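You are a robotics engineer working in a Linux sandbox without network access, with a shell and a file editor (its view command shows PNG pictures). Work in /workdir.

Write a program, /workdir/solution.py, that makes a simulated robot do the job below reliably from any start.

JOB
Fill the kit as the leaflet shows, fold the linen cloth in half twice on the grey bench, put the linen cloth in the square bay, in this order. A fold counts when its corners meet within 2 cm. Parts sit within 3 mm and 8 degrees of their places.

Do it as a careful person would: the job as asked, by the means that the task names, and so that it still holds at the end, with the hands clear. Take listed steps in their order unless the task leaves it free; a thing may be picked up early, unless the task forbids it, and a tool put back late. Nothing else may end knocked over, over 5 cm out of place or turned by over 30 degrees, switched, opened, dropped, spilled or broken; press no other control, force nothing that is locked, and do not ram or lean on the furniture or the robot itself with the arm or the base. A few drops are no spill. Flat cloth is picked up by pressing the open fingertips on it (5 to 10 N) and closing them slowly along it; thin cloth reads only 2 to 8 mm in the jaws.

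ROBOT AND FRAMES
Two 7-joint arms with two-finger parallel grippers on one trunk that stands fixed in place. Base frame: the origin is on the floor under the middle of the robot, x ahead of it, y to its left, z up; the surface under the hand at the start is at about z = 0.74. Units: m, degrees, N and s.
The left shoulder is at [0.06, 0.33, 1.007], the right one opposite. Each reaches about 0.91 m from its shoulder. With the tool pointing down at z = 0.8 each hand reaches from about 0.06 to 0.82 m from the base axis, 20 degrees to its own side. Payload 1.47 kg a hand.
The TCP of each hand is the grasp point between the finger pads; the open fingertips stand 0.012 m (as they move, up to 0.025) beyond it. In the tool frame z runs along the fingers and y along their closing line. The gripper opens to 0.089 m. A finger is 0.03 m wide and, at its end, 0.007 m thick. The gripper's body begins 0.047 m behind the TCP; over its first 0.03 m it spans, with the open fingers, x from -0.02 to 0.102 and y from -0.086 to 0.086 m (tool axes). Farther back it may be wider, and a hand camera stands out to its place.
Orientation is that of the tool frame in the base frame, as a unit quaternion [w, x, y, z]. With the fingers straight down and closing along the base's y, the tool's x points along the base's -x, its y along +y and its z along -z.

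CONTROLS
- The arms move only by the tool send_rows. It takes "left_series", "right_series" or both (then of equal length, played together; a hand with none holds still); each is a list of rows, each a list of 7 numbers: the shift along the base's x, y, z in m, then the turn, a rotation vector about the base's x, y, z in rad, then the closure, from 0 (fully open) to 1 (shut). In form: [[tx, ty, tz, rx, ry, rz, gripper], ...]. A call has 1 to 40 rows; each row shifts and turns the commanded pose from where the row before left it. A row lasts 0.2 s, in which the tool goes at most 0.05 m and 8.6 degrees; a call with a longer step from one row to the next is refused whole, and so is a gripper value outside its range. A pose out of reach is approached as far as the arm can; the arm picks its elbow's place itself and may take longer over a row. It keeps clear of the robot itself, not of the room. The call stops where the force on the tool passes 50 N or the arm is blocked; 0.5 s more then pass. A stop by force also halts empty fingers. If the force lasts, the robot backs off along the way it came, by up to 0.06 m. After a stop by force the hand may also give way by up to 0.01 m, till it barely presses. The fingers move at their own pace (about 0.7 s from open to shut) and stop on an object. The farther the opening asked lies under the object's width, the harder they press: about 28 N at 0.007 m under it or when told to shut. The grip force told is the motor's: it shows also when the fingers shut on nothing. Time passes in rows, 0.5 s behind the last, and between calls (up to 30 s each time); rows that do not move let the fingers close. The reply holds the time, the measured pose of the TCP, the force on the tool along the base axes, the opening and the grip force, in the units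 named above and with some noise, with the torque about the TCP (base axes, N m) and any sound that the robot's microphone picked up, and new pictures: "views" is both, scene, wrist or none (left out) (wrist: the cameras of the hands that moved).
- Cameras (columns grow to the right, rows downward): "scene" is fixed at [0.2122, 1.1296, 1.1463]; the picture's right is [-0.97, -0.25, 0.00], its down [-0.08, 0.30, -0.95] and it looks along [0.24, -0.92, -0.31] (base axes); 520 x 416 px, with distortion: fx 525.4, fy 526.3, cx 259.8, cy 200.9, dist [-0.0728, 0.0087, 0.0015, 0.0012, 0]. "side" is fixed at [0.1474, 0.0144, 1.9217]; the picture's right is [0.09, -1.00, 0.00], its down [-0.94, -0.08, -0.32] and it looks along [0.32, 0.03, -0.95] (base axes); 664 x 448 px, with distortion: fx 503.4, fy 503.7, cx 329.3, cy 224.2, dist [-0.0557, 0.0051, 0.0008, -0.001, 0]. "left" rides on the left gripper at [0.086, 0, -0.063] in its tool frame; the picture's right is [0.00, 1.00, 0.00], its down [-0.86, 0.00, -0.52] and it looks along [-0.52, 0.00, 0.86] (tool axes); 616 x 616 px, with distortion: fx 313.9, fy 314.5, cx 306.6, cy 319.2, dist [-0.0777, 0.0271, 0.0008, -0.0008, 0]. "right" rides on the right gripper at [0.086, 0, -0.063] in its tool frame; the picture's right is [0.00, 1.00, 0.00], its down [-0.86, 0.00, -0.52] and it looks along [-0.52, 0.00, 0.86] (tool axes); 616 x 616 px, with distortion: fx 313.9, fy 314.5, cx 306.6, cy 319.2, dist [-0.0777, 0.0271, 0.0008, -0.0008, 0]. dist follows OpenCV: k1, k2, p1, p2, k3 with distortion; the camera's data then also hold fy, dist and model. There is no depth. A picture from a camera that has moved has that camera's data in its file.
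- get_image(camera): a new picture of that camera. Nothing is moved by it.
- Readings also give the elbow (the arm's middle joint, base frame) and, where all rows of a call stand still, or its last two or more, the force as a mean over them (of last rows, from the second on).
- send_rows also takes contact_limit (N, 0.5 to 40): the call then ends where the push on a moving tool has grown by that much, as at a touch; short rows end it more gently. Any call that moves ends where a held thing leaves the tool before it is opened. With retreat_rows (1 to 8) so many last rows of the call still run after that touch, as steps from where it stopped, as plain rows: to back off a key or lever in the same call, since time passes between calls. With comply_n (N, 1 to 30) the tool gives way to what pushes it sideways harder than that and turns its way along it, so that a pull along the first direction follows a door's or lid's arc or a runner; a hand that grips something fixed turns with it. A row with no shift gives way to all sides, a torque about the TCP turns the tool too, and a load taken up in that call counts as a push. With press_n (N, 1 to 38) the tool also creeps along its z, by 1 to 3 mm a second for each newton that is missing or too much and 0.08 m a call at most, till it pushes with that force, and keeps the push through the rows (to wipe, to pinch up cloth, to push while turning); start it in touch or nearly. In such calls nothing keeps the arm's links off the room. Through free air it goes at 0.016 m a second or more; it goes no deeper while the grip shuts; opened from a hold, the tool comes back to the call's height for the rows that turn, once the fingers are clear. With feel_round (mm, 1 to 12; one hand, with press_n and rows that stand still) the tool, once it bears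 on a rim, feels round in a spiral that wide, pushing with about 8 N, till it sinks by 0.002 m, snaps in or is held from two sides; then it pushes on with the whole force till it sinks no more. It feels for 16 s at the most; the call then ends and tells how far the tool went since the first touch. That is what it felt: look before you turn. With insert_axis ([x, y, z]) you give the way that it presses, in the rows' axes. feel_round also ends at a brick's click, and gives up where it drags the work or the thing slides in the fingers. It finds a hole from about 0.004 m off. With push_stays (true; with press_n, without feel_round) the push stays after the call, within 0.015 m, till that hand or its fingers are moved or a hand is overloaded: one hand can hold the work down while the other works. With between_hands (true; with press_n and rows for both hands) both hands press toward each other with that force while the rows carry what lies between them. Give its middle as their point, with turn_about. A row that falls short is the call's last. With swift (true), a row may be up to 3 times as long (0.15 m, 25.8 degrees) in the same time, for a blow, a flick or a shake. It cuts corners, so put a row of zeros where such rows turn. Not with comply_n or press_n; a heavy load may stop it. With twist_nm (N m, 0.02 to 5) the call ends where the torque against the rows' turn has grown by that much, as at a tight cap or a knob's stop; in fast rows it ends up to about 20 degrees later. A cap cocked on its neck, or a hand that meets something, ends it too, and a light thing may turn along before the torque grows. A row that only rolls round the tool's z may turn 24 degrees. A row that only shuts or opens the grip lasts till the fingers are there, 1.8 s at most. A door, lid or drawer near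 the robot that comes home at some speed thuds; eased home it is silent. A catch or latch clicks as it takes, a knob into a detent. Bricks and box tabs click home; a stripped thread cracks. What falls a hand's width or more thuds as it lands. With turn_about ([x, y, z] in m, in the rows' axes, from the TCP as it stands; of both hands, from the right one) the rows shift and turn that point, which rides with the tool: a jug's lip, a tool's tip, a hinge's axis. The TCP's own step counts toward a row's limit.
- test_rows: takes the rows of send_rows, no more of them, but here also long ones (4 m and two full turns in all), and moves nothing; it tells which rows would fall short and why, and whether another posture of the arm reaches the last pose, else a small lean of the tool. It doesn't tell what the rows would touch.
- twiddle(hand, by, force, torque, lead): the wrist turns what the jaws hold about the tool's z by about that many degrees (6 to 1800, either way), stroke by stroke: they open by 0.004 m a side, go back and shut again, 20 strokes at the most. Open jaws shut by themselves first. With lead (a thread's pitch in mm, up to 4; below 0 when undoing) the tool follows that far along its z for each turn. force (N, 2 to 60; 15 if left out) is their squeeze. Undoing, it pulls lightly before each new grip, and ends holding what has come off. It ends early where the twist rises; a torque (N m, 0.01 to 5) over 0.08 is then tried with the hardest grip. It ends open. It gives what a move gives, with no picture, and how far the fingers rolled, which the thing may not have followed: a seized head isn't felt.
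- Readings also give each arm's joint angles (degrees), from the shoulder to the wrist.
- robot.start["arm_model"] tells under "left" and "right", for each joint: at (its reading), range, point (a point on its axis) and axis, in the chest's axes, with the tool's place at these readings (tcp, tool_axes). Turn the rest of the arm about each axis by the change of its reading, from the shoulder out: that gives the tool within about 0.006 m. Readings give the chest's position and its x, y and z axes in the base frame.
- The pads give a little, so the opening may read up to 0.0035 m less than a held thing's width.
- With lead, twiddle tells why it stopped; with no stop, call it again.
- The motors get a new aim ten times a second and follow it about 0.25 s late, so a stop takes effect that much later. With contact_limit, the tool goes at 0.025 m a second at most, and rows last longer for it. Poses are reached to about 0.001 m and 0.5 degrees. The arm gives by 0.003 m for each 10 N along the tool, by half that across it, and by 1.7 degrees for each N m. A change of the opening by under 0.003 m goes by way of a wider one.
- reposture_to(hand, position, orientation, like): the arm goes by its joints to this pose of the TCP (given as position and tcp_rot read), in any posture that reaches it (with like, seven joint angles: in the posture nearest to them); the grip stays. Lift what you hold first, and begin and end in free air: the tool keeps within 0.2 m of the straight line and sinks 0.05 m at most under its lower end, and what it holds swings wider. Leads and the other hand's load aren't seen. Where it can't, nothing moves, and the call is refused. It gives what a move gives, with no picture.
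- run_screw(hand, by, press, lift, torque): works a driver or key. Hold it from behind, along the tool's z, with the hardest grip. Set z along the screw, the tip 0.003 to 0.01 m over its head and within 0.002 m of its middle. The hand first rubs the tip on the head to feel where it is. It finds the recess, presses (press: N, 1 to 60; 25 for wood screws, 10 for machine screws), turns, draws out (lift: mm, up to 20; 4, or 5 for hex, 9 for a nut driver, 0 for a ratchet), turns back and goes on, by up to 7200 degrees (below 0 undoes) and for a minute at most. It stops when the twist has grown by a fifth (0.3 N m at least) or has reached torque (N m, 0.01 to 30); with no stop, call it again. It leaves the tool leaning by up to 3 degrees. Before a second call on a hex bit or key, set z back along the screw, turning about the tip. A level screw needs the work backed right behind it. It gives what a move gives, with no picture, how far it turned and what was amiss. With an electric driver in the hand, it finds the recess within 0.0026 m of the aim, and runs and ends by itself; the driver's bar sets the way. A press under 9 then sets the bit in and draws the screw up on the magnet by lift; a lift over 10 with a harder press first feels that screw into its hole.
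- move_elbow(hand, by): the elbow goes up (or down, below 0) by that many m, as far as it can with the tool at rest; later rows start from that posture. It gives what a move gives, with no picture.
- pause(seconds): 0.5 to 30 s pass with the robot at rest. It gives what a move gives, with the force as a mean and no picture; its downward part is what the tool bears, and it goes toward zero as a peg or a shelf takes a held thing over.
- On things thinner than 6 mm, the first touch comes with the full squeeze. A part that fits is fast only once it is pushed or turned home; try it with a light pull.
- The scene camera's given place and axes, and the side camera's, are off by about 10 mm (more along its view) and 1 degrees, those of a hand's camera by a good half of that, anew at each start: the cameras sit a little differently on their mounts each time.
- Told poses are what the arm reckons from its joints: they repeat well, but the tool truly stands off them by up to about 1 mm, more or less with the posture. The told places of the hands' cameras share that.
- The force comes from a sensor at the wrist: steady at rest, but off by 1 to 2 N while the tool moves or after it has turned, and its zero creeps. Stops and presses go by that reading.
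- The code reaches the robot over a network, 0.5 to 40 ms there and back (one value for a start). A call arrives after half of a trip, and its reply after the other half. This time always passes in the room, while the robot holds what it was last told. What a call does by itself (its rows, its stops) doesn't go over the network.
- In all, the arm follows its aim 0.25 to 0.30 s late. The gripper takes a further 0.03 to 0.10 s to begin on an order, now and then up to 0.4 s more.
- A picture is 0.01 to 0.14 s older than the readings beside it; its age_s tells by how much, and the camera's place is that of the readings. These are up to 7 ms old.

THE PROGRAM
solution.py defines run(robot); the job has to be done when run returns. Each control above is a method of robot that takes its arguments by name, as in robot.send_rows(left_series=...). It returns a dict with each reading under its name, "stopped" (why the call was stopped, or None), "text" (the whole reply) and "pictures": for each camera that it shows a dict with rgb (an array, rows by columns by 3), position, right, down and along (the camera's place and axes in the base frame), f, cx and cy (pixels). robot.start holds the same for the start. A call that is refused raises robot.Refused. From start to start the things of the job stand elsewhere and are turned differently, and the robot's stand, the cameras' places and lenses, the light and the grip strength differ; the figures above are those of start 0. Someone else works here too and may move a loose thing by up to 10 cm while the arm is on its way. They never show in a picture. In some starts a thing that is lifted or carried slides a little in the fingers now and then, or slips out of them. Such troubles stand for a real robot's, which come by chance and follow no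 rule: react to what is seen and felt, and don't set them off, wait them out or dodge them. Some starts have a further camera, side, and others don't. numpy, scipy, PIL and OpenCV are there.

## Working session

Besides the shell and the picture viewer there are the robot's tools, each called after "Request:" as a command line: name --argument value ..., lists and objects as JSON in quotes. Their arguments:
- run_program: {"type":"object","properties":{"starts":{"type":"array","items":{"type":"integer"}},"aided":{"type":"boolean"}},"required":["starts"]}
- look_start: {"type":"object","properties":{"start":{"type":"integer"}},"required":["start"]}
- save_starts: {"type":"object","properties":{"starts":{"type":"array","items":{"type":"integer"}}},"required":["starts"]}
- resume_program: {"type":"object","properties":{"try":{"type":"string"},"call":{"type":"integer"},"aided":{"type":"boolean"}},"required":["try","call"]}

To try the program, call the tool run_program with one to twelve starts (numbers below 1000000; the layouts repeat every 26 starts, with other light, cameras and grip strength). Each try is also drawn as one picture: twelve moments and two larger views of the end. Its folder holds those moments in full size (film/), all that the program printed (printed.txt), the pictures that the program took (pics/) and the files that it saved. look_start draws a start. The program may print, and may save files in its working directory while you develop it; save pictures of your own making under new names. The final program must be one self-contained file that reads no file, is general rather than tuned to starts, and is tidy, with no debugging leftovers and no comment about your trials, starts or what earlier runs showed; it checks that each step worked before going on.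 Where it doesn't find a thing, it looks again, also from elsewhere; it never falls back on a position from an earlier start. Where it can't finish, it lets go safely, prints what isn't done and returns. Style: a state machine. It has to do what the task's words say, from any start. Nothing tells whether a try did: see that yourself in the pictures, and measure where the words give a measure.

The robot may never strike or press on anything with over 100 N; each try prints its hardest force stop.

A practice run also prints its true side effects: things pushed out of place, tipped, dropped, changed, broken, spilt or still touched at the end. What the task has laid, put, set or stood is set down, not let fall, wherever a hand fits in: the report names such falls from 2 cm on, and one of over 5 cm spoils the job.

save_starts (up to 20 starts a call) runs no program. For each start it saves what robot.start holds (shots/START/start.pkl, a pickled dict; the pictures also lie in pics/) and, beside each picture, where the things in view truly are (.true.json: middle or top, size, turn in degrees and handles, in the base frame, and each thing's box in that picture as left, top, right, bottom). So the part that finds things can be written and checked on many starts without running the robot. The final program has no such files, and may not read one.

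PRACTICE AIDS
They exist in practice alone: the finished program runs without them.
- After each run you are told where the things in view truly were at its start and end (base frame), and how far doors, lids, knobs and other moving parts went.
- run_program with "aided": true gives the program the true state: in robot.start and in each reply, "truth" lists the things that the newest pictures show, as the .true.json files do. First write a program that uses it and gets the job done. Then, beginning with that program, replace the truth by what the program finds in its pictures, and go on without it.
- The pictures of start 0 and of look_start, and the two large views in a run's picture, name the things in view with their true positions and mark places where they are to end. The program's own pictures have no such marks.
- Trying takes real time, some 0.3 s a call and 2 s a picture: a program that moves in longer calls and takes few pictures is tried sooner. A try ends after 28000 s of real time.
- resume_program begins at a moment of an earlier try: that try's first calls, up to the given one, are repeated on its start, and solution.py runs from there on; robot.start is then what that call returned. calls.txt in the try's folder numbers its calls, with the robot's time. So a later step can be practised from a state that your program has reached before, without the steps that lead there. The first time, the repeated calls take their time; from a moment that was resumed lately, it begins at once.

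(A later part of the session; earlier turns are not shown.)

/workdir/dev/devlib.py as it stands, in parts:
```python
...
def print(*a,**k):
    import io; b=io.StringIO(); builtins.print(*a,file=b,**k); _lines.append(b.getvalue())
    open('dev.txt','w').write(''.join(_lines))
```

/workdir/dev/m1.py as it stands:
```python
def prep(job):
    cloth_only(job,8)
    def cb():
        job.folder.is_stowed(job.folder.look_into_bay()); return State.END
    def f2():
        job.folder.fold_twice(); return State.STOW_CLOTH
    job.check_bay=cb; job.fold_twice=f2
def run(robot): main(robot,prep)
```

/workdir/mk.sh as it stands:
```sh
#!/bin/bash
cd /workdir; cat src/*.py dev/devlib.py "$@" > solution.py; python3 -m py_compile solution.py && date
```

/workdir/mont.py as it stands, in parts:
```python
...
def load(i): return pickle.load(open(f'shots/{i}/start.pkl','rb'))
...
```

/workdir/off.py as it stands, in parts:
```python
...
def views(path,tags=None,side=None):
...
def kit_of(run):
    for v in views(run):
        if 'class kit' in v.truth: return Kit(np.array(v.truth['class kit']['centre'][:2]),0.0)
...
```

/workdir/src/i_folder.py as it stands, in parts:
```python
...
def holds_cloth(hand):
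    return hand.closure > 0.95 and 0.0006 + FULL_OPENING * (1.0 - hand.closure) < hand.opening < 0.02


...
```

```bash
cd /workdir; sed -i 's/    return hand.closure > 0.95 and 0.0006 + FULL_OPENING \* (1.0 - hand.closure) < hand.opening < 0.02/    return hand.closure > 0.98 and max(0.0006, 0.0003 + FULL_OPENING * (1.0 - hand.closure)) < hand.opening < 0.02/' src/i_folder.py; ./mk.sh dev/m0.py dev/m1.py
cat > st <<'F'
#!/bin/bash
# st runprefix : dev.txt of all starts of a run
cd /workdir; for r in $(ls -d runs/$1* | sort -t t -k3 -n); do echo "== ${r#runs/}"; grep -v ^CAL $r/dev.txt | cut -c1-${W:-190} | ${G:-cat}; done; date
F
chmod +x st
```

```text
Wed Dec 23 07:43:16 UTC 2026
```

Request:
run_program --starts '[0,2,6,9,13,22]' --aided true

```text
start 0: the program ran to its end; ended at 122 s after 82 calls; force stops 0; side effects: linen is still touched; picture: runs/075_start0/film.png
truly, at the start (base frame, m): green gel jar middle [0.432, 0.355, 0.766], turned -100.0 degrees; blue gel jar middle [0.445, 0.298, 0.766], turned 0.0 degrees; pink gel jar middle [0.364, 0.533, 0.754], turned -78.0 degrees; purple gel jar middle [0.515, 0.377, 0.766], turned 95.0 degrees; beige gel jar middle [0.505, 0.295, 0.766], turned 107.0 degrees; ring mould middle [0.427, 0.523, 0.751], turned 147.0 degrees; mixing beaker middle [0.626, 0.405, 0.772], turned 27.0 degrees; gloss bottle middle [0.385, 0.438, 0.791], turned 125.0 degrees; yellow tint bottle middle [0.377, 0.35, 0.787], turned -49.0 degrees; red tint bottle middle [0.666, 0.339, 0.787], turned 37.0 degrees; small resin bottle middle [0.588, 0.497, 0.787], turned 167.0 degrees; linen cloth middle [0.571, -0.324, 0.76], its own corners [[0.644, -0.424, 0.741], [0.592, -0.345, 0.741], [0.525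, -0.253, 0.741], [0.463, -0.361, 0.741]], 25% lying open; grey bench top [0.735, 0.205, 0.74], turned -90.0 degrees; square bay top [0.512, -0.006, 0.757], turned -90.0 degrees; class kit middle [0.512, 0.077, 0.762], turned -90.0 degrees; kit board middle [0.63, 0.175, 0.75], turned -90.0 degrees
truly, at the end (base frame, m): green gel jar middle [0.432, 0.355, 0.766], turned -100.0 degrees; blue gel jar middle [0.445, 0.298, 0.766], turned 0.0 degrees; pink gel jar middle [0.364, 0.533, 0.754], turned -78.0 degrees; purple gel jar middle [0.515, 0.377, 0.766], turned 95.0 degrees; beige gel jar middle [0.505, 0.295, 0.766], turned 107.0 degrees; ring mould middle [0.427, 0.523, 0.751], turned 147.0 degrees; mixing beaker middle [0.626, 0.405, 0.772], turned 27.0 degrees; gloss bottle middle [0.385, 0.438, 0.791], turned 125.0 degrees; yellow tint bottle middle [0.377, 0.35, 0.787], turned -49.0 degrees; red tint bottle middle [0.666, 0.339, 0.787], turned 37.0 degrees; small resin bottle middle [0.588, 0.497, 0.787], turned 167.0 degrees; linen cloth middle [0.577, -0.329, 0.757], its own corners [[0.657, -0.434, 0.741], [0.603, -0.356, 0.741], [0.525, -0.253, 0.741], [0.462, -0.356, 0.741]], 28% lying open; grey bench top [0.735, 0.205, 0.74], turned -90.0 degrees; square bay top [0.512, -0.006, 0.757], turned -90.0 degrees

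start 2: the program ran to its end; ended at 261 s after 120 calls; force stops 0; side effects: none; picture: runs/075_start2/film.png
truly, at the start (base frame, m): green gel jar middle [0.2, 0.454, 0.76], turned 131.0 degrees; blue gel jar middle [0.199, 0.259, 0.76], turned 169.0 degrees; pink gel jar middle [0.48, 0.487, 0.76], turned -24.0 degrees; purple gel jar middle [0.326, 0.443, 0.766], turned -90.0 degrees; beige gel jar middle [0.392, 0.505, 0.754], turned -85.0 degrees; ring mould middle [0.366, 0.33, 0.763], turned -70.0 degrees; mixing beaker middle [0.383, 0.424, 0.772], turned 170.0 degrees; gloss bottle middle [0.295, 0.376, 0.791], turned 142.0 degrees; yellow tint bottle middle [0.297, 0.496, 0.775], turned 105.0 degrees; red tint bottle middle [0.521, 0.418, 0.787], turned 25.0 degrees; small resin bottle middle [0.468, 0.34, 0.799], turned 2.0 degrees; linen cloth middle [0.431, -0.292, 0.754], its own corners [[0.472, -0.403, 0.741], [0.442, -0.321, 0.741], [0.407, -0.197, 0.741], [0.318, -0.243, 0.741]], 27% lying open; grey bench top [0.585, 0.205, 0.74], turned -90.0 degrees; square bay top [0.362, -0.006, 0.757], turned -90.0 degrees; class kit leaflet middle [0.644, 0.175, 0.885], turned -90.0 degrees; class kit middle [0.362, 0.077, 0.762], turned -90.0 degrees
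truly, at the end (base frame, m): green gel jar middle [0.2, 0.454, 0.76], turned 131.0 degrees; blue gel jar middle [0.199, 0.259, 0.76], turned 169.0 degrees; pink gel jar middle [0.48, 0.487, 0.76], turned -24.0 degrees; purple gel jar middle [0.326, 0.443, 0.766], turned -90.0 degrees; beige gel jar middle [0.392, 0.505, 0.754], turned -85.0 degrees; ring mould middle [0.366, 0.33, 0.763], turned -70.0 degrees; mixing beaker middle [0.383, 0.424, 0.772], turned 170.0 degrees; gloss bottle middle [0.295, 0.376, 0.791], turned 142.0 degrees; yellow tint bottle middle [0.297, 0.496, 0.775], turned 105.0 degrees; red tint bottle middle [0.521, 0.418, 0.787], turned 25.0 degrees; small resin bottle middle [0.468, 0.34, 0.799], turned 2.0 degrees; linen cloth middle [0.358, 0.012, 0.762], its own corners [[0.427, 0.08, 0.758], [0.409, 0.08, 0.765], [0.42, 0.031, 0.758], [0.417, 0.078, 0.758]], 26% lying open; grey bench top [0.585, 0.205, 0.74], turned -90.0 degrees; square bay top [0.362, -0.006, 0.757], turned -90.0 degrees; class kit middle [0.362, 0.077, 0.762], turned -90.0 degrees; kit board middle [0.48, 0.175, 0.75], turned -90.0 degrees

start 6: the program ran to its end; ended at 472 s after 191 calls; force stops 0; side effects: none; picture: runs/075_start6/film.png
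truly, at the start (base frame, m): green gel jar middle [0.402, 0.393, 0.766], turned -90.0 degrees; blue gel jar middle [0.441, 0.328, 0.766], turned -176.0 degrees; pink gel jar middle [0.576, 0.469, 0.754], turned 124.0 degrees; purple gel jar middle [0.703, 0.443, 0.754], turned -73.0 degrees; beige gel jar middle [0.501, 0.324, 0.766], turned -94.0 degrees; ring mould middle [0.547, 0.387, 0.763], turned -61.0 degrees; mixing beaker middle [0.648, 0.242, 0.772], turned 137.0 degrees; gloss bottle middle [0.396, 0.453, 0.779], turned 31.0 degrees; yellow tint bottle middle [0.351, 0.261, 0.775], turned 113.0 degrees; red tint bottle middle [0.504, 0.48, 0.775], turned -149.0 degrees; small resin bottle middle [0.456, 0.435, 0.787], turned -88.0 degrees; linen cloth middle [0.558, -0.254, 0.759], its own corners [[0.579, -0.368, 0.741], [0.579, -0.268, 0.741], [0.556, -0.18, 0.741], [0.468, -0.3, 0.741]], 30% lying open; grey bench top [0.735, 0.155, 0.74], turned -90.0 degrees; square bay top [0.512, -0.056, 0.757], turned -90.0 degrees; class kit middle [0.512, 0.027, 0.762], turned -90.0 degrees; kit board middle [0.63, 0.125, 0.75], turned -90.0 degrees
truly, at the end (base frame, m): green gel jar middle [0.402, 0.393, 0.766], turned -90.0 degrees; blue gel jar middle [0.441, 0.328, 0.766], turned -176.0 degrees; pink gel jar middle [0.576, 0.469, 0.754], turned 124.0 degrees; purple gel jar middle [0.703, 0.443, 0.754], turned -73.0 degrees; beige gel jar middle [0.501, 0.324, 0.766], turned -94.0 degrees; ring mould middle [0.547, 0.387, 0.763], turned -61.0 degrees; mixing beaker middle [0.648, 0.242, 0.772], turned 137.0 degrees; gloss bottle middle [0.396, 0.453, 0.779], turned 31.0 degrees; yellow tint bottle middle [0.351, 0.261, 0.775], turned 113.0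 degrees; red tint bottle middle [0.504, 0.48, 0.775], turned -149.0 degrees; small resin bottle middle [0.456, 0.435, 0.787], turned -88.0 degrees; linen cloth middle [0.442, -0.329, 0.742], its own corners [[0.379, -0.461, 0.742], [0.381, -0.468, 0.741], [0.382, -0.195, 0.747], [0.378, -0.191, 0.749]], 50% lying open; grey bench top [0.735, 0.155, 0.74], turned -90.0 degrees; square bay top [0.512, -0.056, 0.757], turned -90.0 degrees; folded green t-shirt middle [0.499, 0.807, 0.771], turned -89.0 degrees

start 9: the program ran to its end; ended at 377 s after 173 calls; force stops 0; side effects: none; picture: runs/075_start9/film.png
truly, at the start (base frame, m): green gel jar middle [0.651, 0.492, 0.754], turned 44.0 degrees; blue gel jar middle [0.413, 0.466, 0.754], turned -13.0 degrees; pink gel jar middle [0.481, 0.483, 0.754], turned -7.0 degrees; purple gel jar middle [0.57, 0.443, 0.754], turned -101.0 degrees; beige gel jar middle [0.49, 0.396, 0.766], turned 14.0 degrees; ring mould middle [0.457, 0.261, 0.763], turned -83.0 degrees; mixing beaker middle [0.661, 0.248, 0.772], turned 88.0 degrees; gloss bottle middle [0.402, 0.246, 0.779], turned 158.0 degrees; yellow tint bottle middle [0.717, 0.451, 0.775], turned 44.0 degrees; red tint bottle middle [0.743, 0.387, 0.787], turned -98.0 degrees; small resin bottle middle [0.529, 0.298, 0.799], turned -138.0 degrees; linen cloth middle [0.578, -0.391, 0.759], its own corners [[0.606, -0.505, 0.741], [0.592, -0.412, 0.741], [0.563, -0.293, 0.741], [0.476, -0.424, 0.741]], 26% lying open; grey bench top [0.785, 0.155, 0.74], turned -90.0 degrees; square bay top [0.562, -0.056, 0.757], turned -90.0 degrees; class kit middle [0.562, 0.027, 0.762], turned -90.0 degrees; kit board middle [0.68, 0.125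, 0.75], turned -90.0 degrees
truly, at the end (base frame, m): green gel jar middle [0.651, 0.492, 0.754], turned 44.0 degrees; blue gel jar middle [0.413, 0.466, 0.754], turned -13.0 degrees; pink gel jar middle [0.481, 0.483, 0.754], turned -7.0 degrees; purple gel jar middle [0.57, 0.443, 0.754], turned -101.0 degrees; beige gel jar middle [0.49, 0.396, 0.766], turned 14.0 degrees; ring mould middle [0.457, 0.261, 0.763], turned -83.0 degrees; mixing beaker middle [0.661, 0.248, 0.772], turned 88.0 degrees; gloss bottle middle [0.402, 0.246, 0.779], turned 158.0 degrees; yellow tint bottle middle [0.717, 0.451, 0.775], turned 44.0 degrees; red tint bottle middle [0.743, 0.387, 0.787], turned -98.0 degrees; small resin bottle middle [0.529, 0.298, 0.799], turned -138.0 degrees; linen cloth middle [0.564, -0.059, 0.761], its own corners [[0.622, -0.118, 0.766], [0.614, -0.117, 0.764], [0.63, -0.134, 0.758], [0.65, -0.116, 0.76]], 29% lying open; grey bench top [0.785, 0.155, 0.74], turned -90.0 degrees; square bay top [0.562, -0.056, 0.757], turned -90.0 degrees; class kit middle [0.562, 0.027, 0.762], turned -90.0 degrees; kit board middle [0.68, 0.125, 0.75], turned -90.0 degrees

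start 13: the program ran to its end; ended at 124 s after 91 calls; force stops 0; side effects: linen is still touched; picture: runs/075_start13/film.png
truly, at the start (base frame, m): green gel jar middle [0.377, 0.491, 0.766], turned 99.0 degrees; blue gel jar middle [0.403, 0.395, 0.766], turned -74.0 degrees; pink gel jar middle [0.655, 0.421, 0.766], turned 144.0 degrees; purple gel jar middle [0.451, 0.529, 0.766], turned -169.0 degrees; beige gel jar middle [0.587, 0.594, 0.754], turned 71.0 degrees; ring mould middle [0.476, 0.405, 0.763], turned -90.0 degrees; mixing beaker middle [0.492, 0.609, 0.76], turned 0.0 degrees; gloss bottle middle [0.528, 0.446, 0.791], turned -163.0 degrees; yellow tint bottle middle [0.508, 0.55, 0.787], turned -113.0 degrees; red tint bottle middle [0.655, 0.531, 0.787], turned -177.0 degrees; small resin bottle middle [0.721, 0.568, 0.799], turned 125.0 degrees; linen cloth middle [0.491, -0.214, 0.755], its own corners [[0.57, -0.287, 0.741], [0.511, -0.222, 0.741], [0.418, -0.149, 0.741], [0.383, -0.253, 0.741]], 27% lying open; grey bench top [0.735, 0.305, 0.74], turned -90.0 degrees; square bay top [0.512, 0.094, 0.757], turned -90.0 degrees; class kit middle [0.512, 0.177, 0.762], turned -90.0 degrees; kit board middle [0.63, 0.275, 0.75], turned -90.0 degrees
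truly, at the end (base frame, m): green gel jar middle [0.377, 0.491, 0.766], turned 99.0 degrees; blue gel jar middle [0.403, 0.395, 0.766], turned -74.0 degrees; pink gel jar middle [0.655, 0.421, 0.766], turned 144.0 degrees; purple gel jar middle [0.451, 0.529, 0.766], turned -169.0 degrees; beige gel jar middle [0.587, 0.594, 0.754], turned 71.0 degrees; ring mould middle [0.476, 0.405, 0.763], turned -90.0 degrees; mixing beaker middle [0.492, 0.609, 0.76], turned 0.0 degrees; gloss bottle middle [0.528, 0.446, 0.791], turned -163.0 degrees; yellow tint bottle middle [0.508, 0.55, 0.787], turned -113.0 degrees; red tint bottle middle [0.655, 0.531, 0.787], turned -177.0 degrees; small resin bottle middle [0.721, 0.568, 0.799], turned 125.0 degrees; linen cloth middle [0.49, -0.214, 0.755], its own corners [[0.569, -0.287, 0.741], [0.511, -0.222, 0.741], [0.418, -0.149, 0.741], [0.382, -0.253, 0.741]], 27% lying open; grey bench top [0.735, 0.305, 0.74], turned -90.0 degrees; square bay top [0.512, 0.094, 0.757], turned -90.0 degrees

start 22: the program ran to its end; ended at 366 s after 145 calls; force stops 0; side effects: none; picture: runs/075_start22/film.png
truly, at the start (base frame, m): green gel jar middle [0.453, 0.238, 0.766], turned -126.0 degrees; blue gel jar middle [0.39, 0.237, 0.766], turned -49.0 degrees; pink gel jar middle [0.541, 0.388, 0.754], turned -39.0 degrees; purple gel jar middle [0.476, 0.293, 0.766], turned -90.0 degrees; beige gel jar middle [0.464, 0.349, 0.754], turned -52.0 degrees; ring mould middle [0.596, 0.295, 0.763], turned 129.0 degrees; mixing beaker middle [0.396, 0.378, 0.76], turned 101.0 degrees; gloss bottle middle [0.715, 0.283, 0.791], turned -176.0 degrees; yellow tint bottle middle [0.417, 0.153, 0.787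], turned -138.0 degrees; red tint bottle middle [0.66, 0.291, 0.787], turned -157.0 degrees; small resin bottle middle [0.352, 0.327, 0.787], turned -110.0 degrees; linen cloth middle [0.533, -0.406, 0.756], its own corners [[0.617, -0.468, 0.741], [0.558, -0.398, 0.741], [0.45, -0.349, 0.741], [0.418, -0.462, 0.741]], 30% lying open; grey bench top [0.735, 0.055, 0.74], turned -90.0 degrees; square bay top [0.512, -0.156, 0.757], turned -90.0 degrees; class kit middle [0.512, -0.073, 0.762], turned -90.0 degrees; kit board middle [0.63, 0.025, 0.75], turned -90.0 degrees
truly, at the end (base frame, m): green gel jar middle [0.453, 0.238, 0.766], turned -126.0 degrees; blue gel jar middle [0.39, 0.237, 0.766], turned -49.0 degrees; pink gel jar middle [0.541, 0.388, 0.754], turned -39.0 degrees; purple gel jar middle [0.476, 0.293, 0.766], turned -90.0 degrees; beige gel jar middle [0.464, 0.349, 0.754], turned -52.0 degrees; ring mould middle [0.596, 0.295, 0.763], turned 129.0 degrees; mixing beaker middle [0.396, 0.378, 0.76], turned 101.0 degrees; gloss bottle middle [0.715, 0.283, 0.791], turned -176.0 degrees; yellow tint bottle middle [0.417, 0.153, 0.787], turned -138.0 degrees; red tint bottle middle [0.66, 0.291, 0.787], turned -157.0 degrees; small resin bottle middle [0.352, 0.327, 0.787], turned -110.0 degrees; linen cloth middle [0.508, -0.367, 0.746], its own corners [[0.675, -0.403, 0.741], [0.488, -0.408, 0.751], [0.347, -0.424, 0.755], [0.429, -0.417, 0.743]], 35% lying open; grey bench top [0.735, 0.055, 0.74], turned -90.0 degrees; square bay top [0.512, -0.156, 0.757], turned -90.0 degrees; class kit middle [0.512, -0.073, 0.762], turned -90.0 degrees; folded green t-shirt middle [0.499, 0.707, 0.771], turned -89.0 degrees
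```

```bash
cd /workdir; ./st 075
```

```text
== 075_start0
  a0.22 209x130 f0.59 S0.80/c0:2 S0.79/c3:1 p0.69/c2:63 p0.34/c2:29
36 open_cloth
OPEN_CLOTH: the cloth is not in the fingers
63 recover_cloth
  ! 65.7 ['left hand out of reach, approached as far as the arm can: row 1 (row 1: the arm would meet the other arm; short by 0.012 m and 0.0 degrees)']
RECOVER_CLOTH: a pose was out of reach
66 recover_cloth
  ! 68.1 ['left hand out of reach, approached as far as the arm can: row 1 (row 1: the arm would meet the other arm; short by 0.037 m and 0.0 degrees)']
RECOVER_CLOTH: a pose was out of reach
68 recover_cloth
  ! 70.4 ['left hand out of reach, approached as far as the arm can: row 1 (row 1: the arm would meet the other arm; short by 0.036 m and 0.0 degrees)']
RECOVER_CLOTH: a pose was out of reach
70 recover_cloth
  ! 72.8 ['left hand out of reach, approached as far as the arm can: row 1 (row 1: the arm would meet the other arm; short by 0.036 m and 0.0 degrees)']
RECOVER_CLOTH: a pose was out of reach
73 recover_cloth
  ! 75.2 ['left hand out of reach, approached as far as the arm can: row 1 (row 1: the arm would meet the other arm; short by 0.036 m and 0.0 degrees)']
RECOVER_CLOTH: a pose was out of reach
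75 recover_cloth
  ! 77.5 ['left hand out of reach, approached as far as the arm can: row 1 (row 1: the arm would meet the other arm; short by 0.036 m and 0.0 degrees)']
RECOVER_CLOTH: a pose was out of reach
78 recover_cloth
  ! 79.9 ['left hand out of reach, approached as far as the arm can: row 1 (row 1: the arm would meet the other arm; short by 0.036 m and 0.0 degrees)']
RECOVER_CLOTH: a pose was out of reach
80 recover_cloth
  ! 82.2 ['left hand out of reach, approached as far as the arm can: row 1 (row 1: the arm would meet the other arm; short by 0.036 m and 0.0 degrees)']
RECOVER_CLOTH: a pose was out of reach
82 recover_cloth
  ! 84.6 ['left hand out of reach, approached as far as the arm can: row 1 (row 1: the arm would meet the other arm; short by 0.036 m and 0.0 degrees)']
RECOVER_CLOTH: a pose was out of reach
85 recover_cloth
  ! 87.0 ['left hand out of reach, approached as far as the arm can: row 1 (row 1: the arm would meet the other arm; short by 0.036 m and 0.0 degrees)']
RECOVER_CLOTH: a pose was out of reach
87 recover_cloth
  ! 89.3 ['left hand out of reach, approached as far as the arm can: row 1 (row 1: the arm would meet the other arm; short by 0.036 m and 0.0 degrees)']
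RECOVER_CLOTH: a pose was out of reach
89 recover_cloth
  ! 91.7 ['left hand out of reach, approached as far as the arm can: row 1 (row 1: the arm would meet the other arm; short by 0.036 m and 0.0 degrees)']
RECOVER_CLOTH: a pose was out of reach
92 recover_cloth
  ! 94.0 ['left hand out of reach, approached as far as the arm can: row 1 (row 1: the arm would meet the other arm; short by 0.036 m and 0.0 degrees)']
RECOVER_CLOTH: a pose was out of reach
94 recover_cloth
  ! 96.4 ['left hand out of reach, approached as far as the arm can: row 1 (row 1: the arm would meet the other arm; short by 0.036 m and 0.0 degrees)']
RECOVER_CLOTH: a pose was out of reach
96 recover_cloth
  ! 98.7 ['left hand out of reach, approached as far as the arm can: row 1 (row 1: the arm would meet the other arm; short by 0.036 m and 0.0 degrees)']
RECOVER_CLOTH: a pose was out of reach
99 recover_cloth
  ! 101.1 ['left hand out of reach, approached as far as the arm can: row 1 (row 1: the arm would meet the other arm; short by 0.036 m and 0.0 degrees)']
RECOVER_CLOTH: a pose was out of reach
101 recover_cloth
  ! 103.5 ['left hand out of reach, approached as far as the arm can: row 1 (row 1: the arm would meet the other arm; short by 0.036 m and 0.0 degrees)']
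RECOVER_CLOTH: a pose was out of reach
104 recover_cloth
  ! 105.8 ['left hand out of reach, approached as far as the arm can: row 1 (row 1: the arm would meet the other arm; short by 0.036 m and 0.0 degrees)']
RECOVER_CLOTH: a pose was out of reach
106 recover_cloth
  ! 108.2 ['left hand out of reach, approached as far as the arm can: row 1 (row 1: the arm would meet the other arm; short by 0.036 m and 0.0 degrees)']
RECOVER_CLOTH: a pose was out of reach
108 recover_cloth
  ! 110.5 ['left hand out of reach, approached as far as the arm can: row 1 (row 1: the arm would meet the other arm; short by 0.036 m and 0.0 degrees)']
RECOVER_CLOTH: a pose was out of reach
110 recover_cloth
  ! 112.9 ['left hand out of reach, approached as far as the arm can: row 1 (row 1: the arm would meet the other arm; short by 0.036 m and 0.0 degrees)']
RECOVER_CLOTH: a pose was out of reach
113 recover_cloth
  ! 115.2 ['left hand out of reach, approached as far as the arm can: row 1 (row 1: the arm would meet the other arm; short by 0.036 m and 0.0 degrees)']
RECOVER_CLOTH: a pose was out of reach
115 recover_cloth
  ! 117.6 ['left hand out of reach, approached as far as the arm can: row 1 (row 1: the arm would meet the other arm; short by 0.036 m and 0.0 degrees)']
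RECOVER_CLOTH: a pose was out of reach
118 recover_cloth
  ! 120.0 ['left hand out of reach, approached as far as the arm can: row 1 (row 1: the arm would meet the other arm; short by 0.036 m and 0.0 degrees)']
RECOVER_CLOTH: a pose was out of reach
120 recover_cloth
  ! 122.3 ['left hand out of reach, approached as far as the arm can: row 1 (row 1: the arm would meet the other arm; short by 0.036 m and 0.0 degrees)']
RECOVER_CLOTH: a pose was out of reach
122 give_up
Not done
END 122
== 075_start2
  a0.26 123x230 f0.66 S0.89/c3:2 S0.88/c0:2 p0.62/c2:29 p0.35/c2:46
36 open_cloth
   c2.0 b12 n9 180,0,15>180,0,15 0,-15,15>0,-15,15 [1.7, 2.1]
  a0.99 274x284 f0.92 skew 12 true 14 err [17, 8, 5, 10] gap [4, 6, 1, 11]
103 square_cloth
  ! 114.1 ['left hand out of reach, approached as far as the arm can: row 9 (row 9: the arm would meet the other arm; short by 0.02 m and 3.0 degrees)']
SQUARE_CLOTH: a pose was out of reach
114 recover_cloth
  a0.98 272x285 f0.92 skew 14 true 16 err [17, 8, 4, 11] gap [4, 6, 1, 12]
138 fold_once
   c1.5 b24 n9 180,0,0>180,0,0 0,0,0>0,0,0 [2.1, 2.3]
  a0.52 139x285 f0.97 along [-12, -14] back [7, -1] z [0, 7, 0, 0]
204 fold_twice
  packet 154x159 [2.7] 3.6 SPREAD 19 back [97, 81, 85, 87] side [-89, -83, -91, -84] z [0, 8, 0, 1]
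  bay False 163x146 f0.81 [-93, -59] [69, 89] FINAL 51 x [64, 46, 57, 54] y [85, 85, 36, 83] z [1, 8, 1, 1]
END 262
== 075_start6
FIND_CLOTH: the cloth lies at the edge of the pictures
  a0.27 189x151 f0.69 S0.83/c3:1 p0.47/c0:2 p0.29/c2:82 S0.21/c1:57
47 open_cloth
   c2.7 b-168 n6 180,0,42>180,0,42 0,0,0>0,0,0 [3.2, 2.0]
FIND_CLOTH: the cloth lies at the edge of the pictures
  a0.32 137x252 f0.68 S0.94/c0:2 p0.68/c3:10 p0.63/c1:73 p0.18/c3:62
141 open_cloth
   c3.9 b-180 n6 180,30,42>180,15,42 0,0,0>0,0,0 [2.0, 2.0]
  a0.66 224x269 f0.80 p0.90/c2:3 p0.86/c1:1 p0.61/c3:24 S0.54/c3:3
209 open_cloth
   c2.5 b-180 n6 180,15,42>180,15,42 0,0,0>0,0,0 [8.4, 3.2]
  a0.82 246x273 f0.89 p0.93/c2:3 p0.88/c1:2 p0.74/c3:23 p0.40/c0:6
293 open_cloth
   c2.4 b-180 n6 180,0,15>180,15,30 0,0,0>0,0,0 [2.0, 2.7]
  a0.97 273x273 f0.95 skew 10 true 3 err [2, 14, 25, 2] gap [1, 2, 17, 3]
374 square_cloth
  a0.96 276x275 f0.93 skew -16 true -13 err [6, 14, 19, 4] gap [1, 4, 15, 5]
413 fold_once
   c0.3 b-180 n6 0,0,-15>0,0,-15 0,0,0>0,0,0 [2.0, 2.0]
472 give_up
Not done
END 472
== 075_start9
  a0.22 204x153 f0.51 p0.95/c2:2 S0.85/c3:1 S0.77/c0:3 p0.76/c2:78
36 open_cloth
  a0.22 226x125 f0.57 p0.91/c2:2 S0.87/c0:1 S0.82/c3:1 p0.55/c1:44
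64 open_cloth
OPEN_CLOTH: the cloth is not in the fingers
98 recover_cloth
FIND_CLOTH: the cloth lies at the edge of the pictures
  a0.24 214x132 f0.63 S0.94/c0:3 p0.88/c2:3 S0.85/c3:2 p0.65/c1:47
136 open_cloth
   c3.7 b-168 n6 180,0,42>180,15,42 0,0,0>0,0,0 [1.6, 1.6, 2.0]
  a1.00 279x276 f0.95 skew 9 true 15 err [11, 8, 1, 15] gap [7, 8, 2, 3]
214 square_cloth
  a1.00 274x276 f0.96 skew -9 true 2 err [7, 6, 5, 16] gap [3, 6, 1, 6]
250 fold_once
   c1.1 b-180 n6 180,0,30>180,0,30 0,0,0>0,0,0 [2.0, 2.0]
  a0.51 141x280 f0.95 along [0, 4] back [4, -1] z [2, 2, 3, 0]
316 fold_twice
  packet 148x144 [2.7] 3.2 SPREAD 36 back [96, 89, 97, 125] side [67, 66, 85, 65] z [8, 7, 0, 4]
  bay False 70x187 f0.42 [47, -95] [117, 92] FINAL 36 x [59, 51, 67, 87] y [-62, -61, -78, -60] z [9, 7, 1, 3]
END 377
== 075_start13
FIND_CLOTH: the cloth lies at the edge of the pictures
  a0.27 212x143 f0.64 S0.80/c3:2 S0.77/c0:10 p0.61/c2:41 p0.33/c1:56
48 open_cloth
  ! 66.5 ['the right forearm leant on something, up to 41 N', 'hardest press of base, trunk or arm so far: 40 N', 'stopped in row 6 (right hand): the arm was blocked (forearm on something ou
OPEN_CLOTH: stopped in row 6 (right hand): the arm was blocked (forearm on something outside); the commanded pose is now the measured one
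66 recover_cloth
  ! 68.1 ['hardest press of base, trunk or arm so far: 40 N']
  ! 69.0 ['left hand out of reach, approached as far as the arm can: row 2 (row 2: the arm would meet the other arm; short by 0.018 m and 0.0 degrees)', 'hardest press of base, trunk or arm 
RECOVER_CLOTH: a pose was out of reach
69 recover_cloth
  ! 70.6 ['hardest press of base, trunk or arm so far: 40 N']
  ! 71.3 ['left hand out of reach, approached as far as the arm can: row 1 (row 1: the arm would meet the other arm; short by 0.018 m and 0.0 degrees)', 'hardest press of base, trunk or arm 
RECOVER_CLOTH: a pose was out of reach
71 recover_cloth
  ! 72.9 ['hardest press of base, trunk or arm so far: 40 N']
  ! 73.6 ['left hand out of reach, approached as far as the arm can: row 1 (row 1: the arm would meet the other arm; short by 0.018 m and 0.0 degrees)', 'hardest press of base, trunk or arm 
RECOVER_CLOTH: a pose was out of reach
74 recover_cloth
  ! 75.2 ['hardest press of base, trunk or arm so far: 40 N']
  ! 75.9 ['left hand out of reach, approached as far as the arm can: row 1 (row 1: the arm would meet the other arm; short by 0.018 m and 0.0 degrees)', 'hardest press of base, trunk or arm 
RECOVER_CLOTH: a pose was out of reach
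76 recover_cloth
  ! 77.5 ['hardest press of base, trunk or arm so far: 40 N']
  ! 78.2 ['left hand out of reach, approached as far as the arm can: row 1 (row 1: the arm would meet the other arm; short by 0.018 m and 0.0 degrees)', 'hardest press of base, trunk or arm 
RECOVER_CLOTH: a pose was out of reach
78 recover_cloth
  ! 79.8 ['hardest press of base, trunk or arm so far: 40 N']
  ! 80.5 ['left hand out of reach, approached as far as the arm can: row 1 (row 1: the arm would meet the other arm; short by 0.018 m and 0.0 degrees)', 'hardest press of base, trunk or arm 
RECOVER_CLOTH: a pose was out of reach
80 recover_cloth
  ! 82.1 ['hardest press of base, trunk or arm so far: 40 N']
  ! 82.9 ['left hand out of reach, approached as far as the arm can: row 1 (row 1: the arm would meet the other arm; short by 0.018 m and 0.0 degrees)', 'hardest press of base, trunk or arm 
RECOVER_CLOTH: a pose was out of reach
83 recover_cloth
  ! 84.4 ['hardest press of base, trunk or arm so far: 40 N']
  ! 85.2 ['left hand out of reach, approached as far as the arm can: row 1 (row 1: the arm would meet the other arm; short by 0.018 m and 0.0 degrees)', 'hardest press of base, trunk or arm 
RECOVER_CLOTH: a pose was out of reach
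85 recover_cloth
  ! 86.7 ['hardest press of base, trunk or arm so far: 40 N']
  ! 87.5 ['left hand out of reach, approached as far as the arm can: row 1 (row 1: the arm would meet the other arm; short by 0.018 m and 0.0 degrees)', 'hardest press of base, trunk or arm 
RECOVER_CLOTH: a pose was out of reach
88 recover_cloth
  ! 89.0 ['hardest press of base, trunk or arm so far: 40 N']
  ! 89.8 ['left hand out of reach, approached as far as the arm can: row 1 (row 1: the arm would meet the other arm; short by 0.018 m and 0.0 degrees)', 'hardest press of base, trunk or arm 
RECOVER_CLOTH: a pose was out of reach
90 recover_cloth
  ! 91.3 ['hardest press of base, trunk or arm so far: 40 N']
  ! 92.1 ['left hand out of reach, approached as far as the arm can: row 1 (row 1: the arm would meet the other arm; short by 0.018 m and 0.0 degrees)', 'hardest press of base, trunk or arm 
RECOVER_CLOTH: a pose was out of reach
92 recover_cloth
  ! 93.6 ['hardest press of base, trunk or arm so far: 40 N']
  ! 94.4 ['left hand out of reach, approached as far as the arm can: row 1 (row 1: the arm would meet the other arm; short by 0.018 m and 0.0 degrees)', 'hardest press of base, trunk or arm 
RECOVER_CLOTH: a pose was out of reach
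94 recover_cloth
  ! 96.0 ['hardest press of base, trunk or arm so far: 40 N']
  ! 96.7 ['left hand out of reach, approached as far as the arm can: row 1 (row 1: the arm would meet the other arm; short by 0.018 m and 0.0 degrees)', 'hardest press of base, trunk or arm 
RECOVER_CLOTH: a pose was out of reach
97 recover_cloth
  ! 98.2 ['hardest press of base, trunk or arm so far: 40 N']
  ! 99.0 ['left hand out of reach, approached as far as the arm can: row 1 (row 1: the arm would meet the other arm; short by 0.018 m and 0.0 degrees)', 'hardest press of base, trunk or arm 
RECOVER_CLOTH: a pose was out of reach
99 recover_cloth
  ! 100.6 ['hardest press of base, trunk or arm so far: 40 N']
  ! 101.3 ['left hand out of reach, approached as far as the arm can: row 1 (row 1: the arm would meet the other arm; short by 0.018 m and 0.0 degrees)', 'hardest press of base, trunk or arm
RECOVER_CLOTH: a pose was out of reach
101 recover_cloth
  ! 102.9 ['hardest press of base, trunk or arm so far: 40 N']
  ! 103.6 ['left hand out of reach, approached as far as the arm can: row 1 (row 1: the arm would meet the other arm; short by 0.018 m and 0.0 degrees)', 'hardest press of base, trunk or arm
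RECOVER_CLOTH: a pose was out of reach
104 recover_cloth
  ! 105.2 ['hardest press of base, trunk or arm so far: 40 N']
  ! 105.9 ['left hand out of reach, approached as far as the arm can: row 1 (row 1: the arm would meet the other arm; short by 0.018 m and 0.0 degrees)', 'hardest press of base, trunk or arm
RECOVER_CLOTH: a pose was out of reach
106 recover_cloth
  ! 107.5 ['hardest press of base, trunk or arm so far: 40 N']
  ! 108.2 ['left hand out of reach, approached as far as the arm can: row 1 (row 1: the arm would meet the other arm; short by 0.018 m and 0.0 degrees)', 'hardest press of base, trunk or arm
RECOVER_CLOTH: a pose was out of reach
108 recover_cloth
  ! 109.8 ['hardest press of base, trunk or arm so far: 40 N']
  ! 110.5 ['left hand out of reach, approached as far as the arm can: row 1 (row 1: the arm would meet the other arm; short by 0.018 m and 0.0 degrees)', 'hardest press of base, trunk or arm
RECOVER_CLOTH: a pose was out of reach
110 recover_cloth
  ! 112.1 ['hardest press of base, trunk or arm so far: 40 N']
  ! 112.8 ['left hand out of reach, approached as far as the arm can: row 1 (row 1: the arm would meet the other arm; short by 0.018 m and 0.0 degrees)', 'hardest press of base, trunk or arm
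RECOVER_CLOTH: a pose was out of reach
113 recover_cloth
  ! 114.4 ['hardest press of base, trunk or arm so far: 40 N']
  ! 115.1 ['left hand out of reach, approached as far as the arm can: row 1 (row 1: the arm would meet the other arm; short by 0.018 m and 0.0 degrees)', 'hardest press of base, trunk or arm
RECOVER_CLOTH: a pose was out of reach
115 recover_cloth
  ! 116.7 ['hardest press of base, trunk or arm so far: 40 N']
  ! 117.4 ['left hand out of reach, approached as far as the arm can: row 1 (row 1: the arm would meet the other arm; short by 0.018 m and 0.0 degrees)', 'hardest press of base, trunk or arm
RECOVER_CLOTH: a pose was out of reach
117 recover_cloth
  ! 119.0 ['hardest press of base, trunk or arm so far: 40 N']
  ! 119.8 ['left hand out of reach, approached as far as the arm can: row 1 (row 1: the arm would meet the other arm; short by 0.018 m and 0.0 degrees)', 'hardest press of base, trunk or arm
RECOVER_CLOTH: a pose was out of reach
120 recover_cloth
  ! 121.3 ['hardest press of base, trunk or arm so far: 40 N']
  ! 122.0 ['left hand out of reach, approached as far as the arm can: row 1 (row 1: the arm would meet the other arm; short by 0.018 m and 0.0 degrees)', 'hardest press of base, trunk or arm
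RECOVER_CLOTH: a pose was out of reach
122 recover_cloth
  ! 123.6 ['hardest press of base, trunk or arm so far: 40 N']
  ! 124.3 ['left hand out of reach, approached as far as the arm can: row 1 (row 1: the arm would meet the other arm; short by 0.018 m and 0.0 degrees)', 'hardest press of base, trunk or arm
RECOVER_CLOTH: a pose was out of reach
124 give_up
Not done
END 124
== 075_start22
  a0.28 206x152 f0.65 S0.93/c0:3 S0.85/c3:2 p0.65/c2:62 p0.49/c1:44
34 open_cloth
  a0.31 237x148 f0.64 S0.86/c0:3 S0.85/c3:2 p0.70/c0:47 p0.67/c2:66
60 open_cloth
  a0.33 262x145 f0.63 S0.80/c3:2 p0.78/c0:60 p0.65/c2:66 S0.53/c0:7
96 open_cloth
  a0.33 263x143 f0.63 S0.84/c3:2 p0.74/c0:61 p0.62/c2:67 S0.50/c0:4
129 open_cloth
129 drape_cloth
   c0.0 b180 n6 0,0,0>0,0,0 [2.0]
  a0.84 278x274 f0.81 S0.89/c0:2 p0.17/c3:34
184 open_cloth
184 drape_cloth
   c0.0 b180 n6 0,0,0>0,0,0 [1.6]
  a0.36 355x127 f0.58 S0.82/c0:3 p0.59/c3:89 p0.28/c0:51
236 open_cloth
236 drape_cloth
   c0.0 b180 n6 0,0,0>0,0,0 [2.3]
  a0.29 346x105 f0.59 p0.59/c2:12 p0.59/c1:2 p0.47/c0:21 S0.44/c0:5
287 open_cloth
287 drape_cloth
   c0.0 b180 n6 0,0,0>0,0,0 [7.5]
  a0.31 327x109 f0.63 S0.81/c0:3 p0.70/c3:108 p0.65/c2:59 p0.61/c2:17
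341 open_cloth
366 give_up
Not done
END 366
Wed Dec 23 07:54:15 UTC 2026
```

```bash
cd /workdir; cat > st <<'F'
#!/bin/bash
# st runprefix : dev.txt of all starts of a run, repeats dropped
cd /workdir; for r in $(ls -d runs/$1* | sort -t t -k3 -n); do echo "== ${r#runs/}"; grep -v -e ^CAL $r/dev.txt | sed "s/, 'hardest press[^']*'//; /^  ! [0-9.]* \['hardest/d; s/ out of reach, approached as far as the arm can//" | awk '{k=$0; gsub(/[0-9.]/,"",k); if (k ~ /ecover|ECOVER|!/ && ++n[k]>2) next; print}' | cut -c1-${W:-170} | ${G:-cat}; done; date
F
ls runs/075_start13 runs/075_start13/film; grep -n "" runs/075_start13/calls.txt | sed -n 24,42p | cut -c1-200; grep -n "" runs/075_start0/calls.txt | sed -n 20,34p | cut -c1-160; python3 - <<'E'
import pickle
S=pickle.load(open('/workdir/shots/13/start.pkl','rb'))
for k in ('left','right'): print(k,S['arm_model'][k])
print(S['chest position'])
E
```

```text
runs/075_start13:
calls.txt
dev.txt
film
film.png
log.pkl
pics
printed.txt
solution.py

runs/075_start13/film:
00_0s.png
01_14s.png
02_28s.png
03_38s.png
04_52s.png
05_64s.png
06_69s.png
07_81s.png
08_92s.png
09_104s.png
10_117s.png
11_124s.png
24:24 38.1 s send_rows
25:25 39.3 s reposture_to
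26:26 40.3 s pause
27:27 40.3 s get_image
28:28 42.9 s send_rows
29:29 43.9 s pause
30:30 43.9 s get_image
31:31 46.6 s send_rows
32:32 47.6 s pause
33:33 47.6 s get_image
34:34 51.9 s send_rows
35:35 56.7 s send_rows
36:36 57.8 s send_rows
37:37 59.2 s reposture_to
38:38 62.7 s send_rows
39:39 63.7 s pause
40:40 63.7 s get_image
41:41 66.5 s send_rows
42:42 68.1 s send_rows
20:20 32.0 s get_image
21:21 34.7 s send_rows
22:22 35.7 s pause
23:23 35.7 s get_image
24:24 39.6 s send_rows
25:25 41.4 s send_rows
26:26 43.0 s send_rows
27:27 45.1 s reposture_to
28:28 49.9 s send_rows
29:29 50.9 s pause
30:30 51.0 s get_image
31:31 53.0 s send_rows
32:32 63.4 s send_rows
33:33 64.9 s send_rows
34:34 65.7 s send_rows
left {'at': [-76.24, -20.94, 51.2, 115.61, 16.43, 78.4, 149.66], 'range': [[-175.0, 175.0], [-116.0, 118.0], [-175.0, 175.0], [-3.0, 181.0], [-175.0, 175.0], [-95.0, 178.0], [-175.0, 175.0]], 'point': [[0.06, 0.33, 0.0], [0.06, 0.33, 0.0], [0.0351, 0.2283, 0.2737], [0.0821, 0.2484, 0.2854], [0.3956, 0.4067, 0.2891], [0.3956, 0.4067, 0.2891], [0.461, 0.4452, 0.192]], 'axis': [[0.0, 0.0, -1.0], [-0.9713, 0.2379, 0.0], [0.085, 0.3471, -0.934], [-0.4355, 0.856, 0.2785], [-0.8449, -0.4955, 0.2018], [-0.5056, 0.8628, 0.0014], [0.0014, -0.0008, 1.0]], 'slides': [False, False, False, False, False, False, False], 'tcp': [0.4608, 0.4453, 0.0422], 'tool_axes': [[-1.0, -0.0005, 0.0014], [-0.0005, 1.0, 0.0008], [-0.0014, 0.0008, -1.0]]}
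right {'at': [25.23, 5.92, 13.3, 97.44, -1.43, 76.86, -141.21], 'range': [[-175.0, 175.0], [-116.0, 118.0], [-175.0, 175.0], [-3.0, 181.0], [-175.0, 175.0], [-95.0, 178.0], [-175.0, 175.0]], 'point': [[0.06, -0.33, 0.0], [0.06, -0.33, 0.0], [0.0873, -0.3171, 0.2914], [0.1282, -0.2845, 0.2862], [0.403, -0.066, 0.2834], [0.403, -0.066, 0.2834], [0.4622, -0.0185, 0.1863]], 'axis': [[0.0, 0.0, 1.0], [-0.4263, 0.9046, 0.0], [0.0933, 0.044, 0.9947], [-0.6219, 0.7827, 0.0237], [0.7589, 0.6099, -0.2283], [-0.6265, 0.7794, -0.0005], [-0.0005, -0.0011, -1.0]], 'slides': [False, False, False, False, False, False, False], 'tcp': [0.4622, -0.0187, 0.0365], 'tool_axes': [[-1.0, -0.0001, 0.0005], [-0.0001, 1.0, -0.0011], [-0.0005, -0.0011, -1.0]]}
[0.0001, 0.0003, 1.0071]
```

View /workdir/runs/075_start13/film.png

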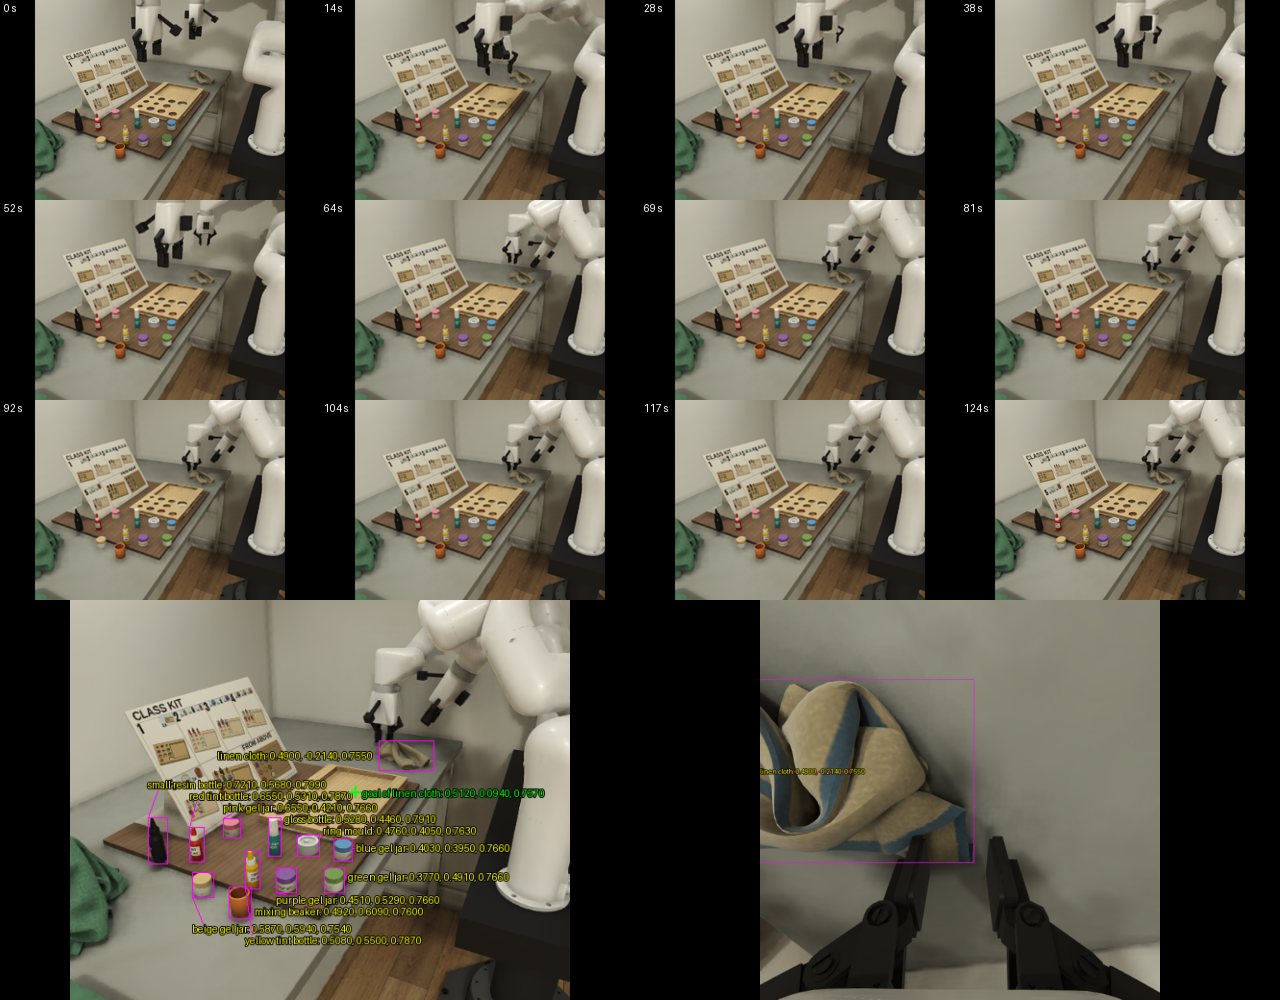

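```bash
cd /workdir; cat > /tmp/a.py <<'F'
from off import *
for r in ('075_start13','075_start0','075_start2','075_start9'):
    V=views(r); kit=kit_of(r); print(r,'wall',kit.middle[1]-0.66)
    for v in V[4:]:
        s=v.rig.state
        if v.tag!='find_cloth' or r=='075_start13': print(' ',v.tag,round(s['t']),'R',np.round(s['right_position'],2),np.round(s['right_joint angles']),'el',np.round(s['right_elbow'],2),'L',np.round(s['left_position'],2),np.round(s['left_joint angles']),np.round(s['left_elbow'],2))
F
./py /tmp/a.py; grep -h "forearm" runs/*/dev.txt | cut -c1-200 | sort | uniq | head
```

```text
075_start13 wall -0.48300000000000004
  find_cloth 29 R [ 0.56 -0.2   0.98] [ 16.   9.   0. 104.  -4.  67.  87.] el [ 0.15 -0.3   1.29] L [0.36 0.5  1.06] [-31. -26.   1. 127.   0.  79. -30.] [-0.01  0.29  1.29]
  find_cloth 33 R [ 0.56 -0.2   0.98] [ 11.   6.   4. 109.  -2.  61.  15.] el [ 0.14 -0.31  1.29] L [0.36 0.5  1.06] [-31. -26.   1. 127.   0.  79. -30.] [-0.01  0.29  1.29]
  find_cloth 37 R [ 0.56 -0.2   0.98] [  6.   7.   7. 107.   3.  64. -58.] el [ 0.15 -0.31  1.29] L [0.36 0.5  1.06] [-31. -26.   1. 127.   0.  79. -30.] [-0.01  0.29  1.29]
  find_cloth 40 R [ 0.47 -0.21  0.98] [ -7. -11.  20. 127.   8.  62. -61.] el [ 0.05 -0.31  1.3 ] L [0.36 0.5  1.06] [-31. -26.   1. 127.   0.  79. -30.] [-0.01  0.29  1.29]
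  find_cloth 44 R [ 0.47 -0.21  0.98] [-13. -13.  27. 128.   6.  60.  11.] el [ 0.05 -0.3   1.3 ] L [0.36 0.5  1.06] [-31. -26.   1. 127.   0.  79. -30.] [-0.01  0.29  1.29]
  find_cloth 48 R [ 0.47 -0.21  0.98] [-24. -12.  39. 124.   4.  64.  83.] el [ 0.06 -0.29  1.3 ] L [0.36 0.5  1.06] [-31. -26.   1. 127.   0.  79. -30.] [-0.01  0.29  1.29]
  open_cloth 64 R [ 0.56 -0.28  0.85] [-25.  18.  33. 119. -13.  47. -61.] el [ 0.19 -0.36  1.27] L [ 0.4  -0.24  0.85] [ 34.  44.  43.  90. -69.  59.  99.] [0.23 0.17 1.19]
075_start0 wall -0.5830000000000001
  open_cloth 51 R [ 0.64 -0.4   0.84] [ -6.  29.  -1.  98.   1.  52. -72.] el [ 0.25 -0.35  1.24] L [ 0.48 -0.35  0.85] [ 49.  64.  26.  52. -50.  48.  52.] [0.23 0.1  1.1 ]
075_start2 wall -0.5830000000000001
  open_cloth 50 R [ 0.47 -0.37  0.85] [ 11.  -3. -22. 143.  23.  36. -88.] el [ 0.1  -0.34  1.3 ] L [ 0.34 -0.26  0.85] [ 34.  39.  38.  95. -38.  42.  32.] [0.22 0.18 1.21]
  fold_once 150 R [ 0.38 -0.43  0.85] [  21.  -17.  -39.  153.  -16.   42. -111.] el [ 0.03 -0.38  1.3 ] L [ 0.31 -0.19  0.84] [ 30.  35.  41.  98. -27.  56.   8.] [0.22 0.2  1.22]
  fold_twice 210 R [ 0.32 -0.3   0.85] [-44. -32.  54. 155.  23.  62. -35.] el [-0.   -0.21  1.27] L [0.36 0.5  1.06] [-18. -27.  -9. 127.  -4.  80. -26.] [-0.02  0.31  1.29]
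  fold_twice 235 R [ 0.36 -0.22  0.78] [-64. -47. 105. 143.  23.  50.  18.] el [ 0.01 -0.11  1.2 ] L [0.36 0.5  1.06] [-18. -27.  -9. 127.  -4.  80. -26.] [-0.02  0.31  1.29]
  check_bay 262 R [ 0.33 -0.02  0.92] [-10. -25.  58. 140.  25.  49.   0.] el [-0.03 -0.27  1.28] L [0.36 0.5  1.06] [-18. -27.  -9. 127.  -4.  80. -26.] [-0.02  0.31  1.29]
075_start9 wall -0.633
  open_cloth 83 R [ 0.61 -0.48  0.85] [-19.  26.   4. 103.  -3.  51. -69.] el [ 0.23 -0.38  1.25] L [ 0.48 -0.35  0.85] [ 48.  61.  30.  60. -75.  47.  80.] [0.23 0.11 1.11]
  open_cloth 151 R [ 0.61 -0.48  0.84] [-12.  26.  -3. 104.   2.  51. -64.] el [ 0.23 -0.37  1.25] L [ 0.48 -0.36  0.85] [ 47.  60.  26.  63. -71.  38.  72.] [0.23 0.11 1.11]
  fold_once 262 R [ 0.61 -0.47  0.84] [ -18.   27.    4.  102.   -2.   52. -113.] el [ 0.23 -0.38  1.25] L [ 0.57 -0.23  0.85] [ 25.  54.  30.  73.  -8.  34. -36.] [0.29 0.2  1.14]
  fold_twice 321 R [ 0.49 -0.33  0.85] [ -8.   4.   8. 134.  -0.  42.  -0.] el [ 0.13 -0.33  1.3 ] L [0.36 0.5  1.06] [-19. -26.  -8. 126.  -4.  80. -26.] [-0.02  0.31  1.29]
  fold_twice 350 R [ 0.56 -0.27  0.77] [ 12.  32.   7. 109. -43.  60.  48.] el [ 0.25 -0.28  1.23] L [0.36 0.5  1.06] [-19. -26.  -8. 126.  -4.  80. -26.] [-0.02  0.31  1.29]
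  check_bay 377 R [ 0.53 -0.07  0.92] [ 22.   9.   7. 116.  -1.  46.  -1.] el [ 0.15 -0.29  1.29] L [0.36 0.5  1.06] [-19. -26.  -8. 126.  -4.  80. -26.] [-0.02  0.31  1.29]
  ! 66.5 ['the right forearm leant on something, up to 41 N', 'hardest press of base, trunk or arm so far: 40 N', 'stopped in row 6 (right hand): the arm was blocked (forearm on something outside); th
OPEN_CLOTH: stopped in row 6 (right hand): the arm was blocked (forearm on something outside); the commanded pose is now the measured one
```

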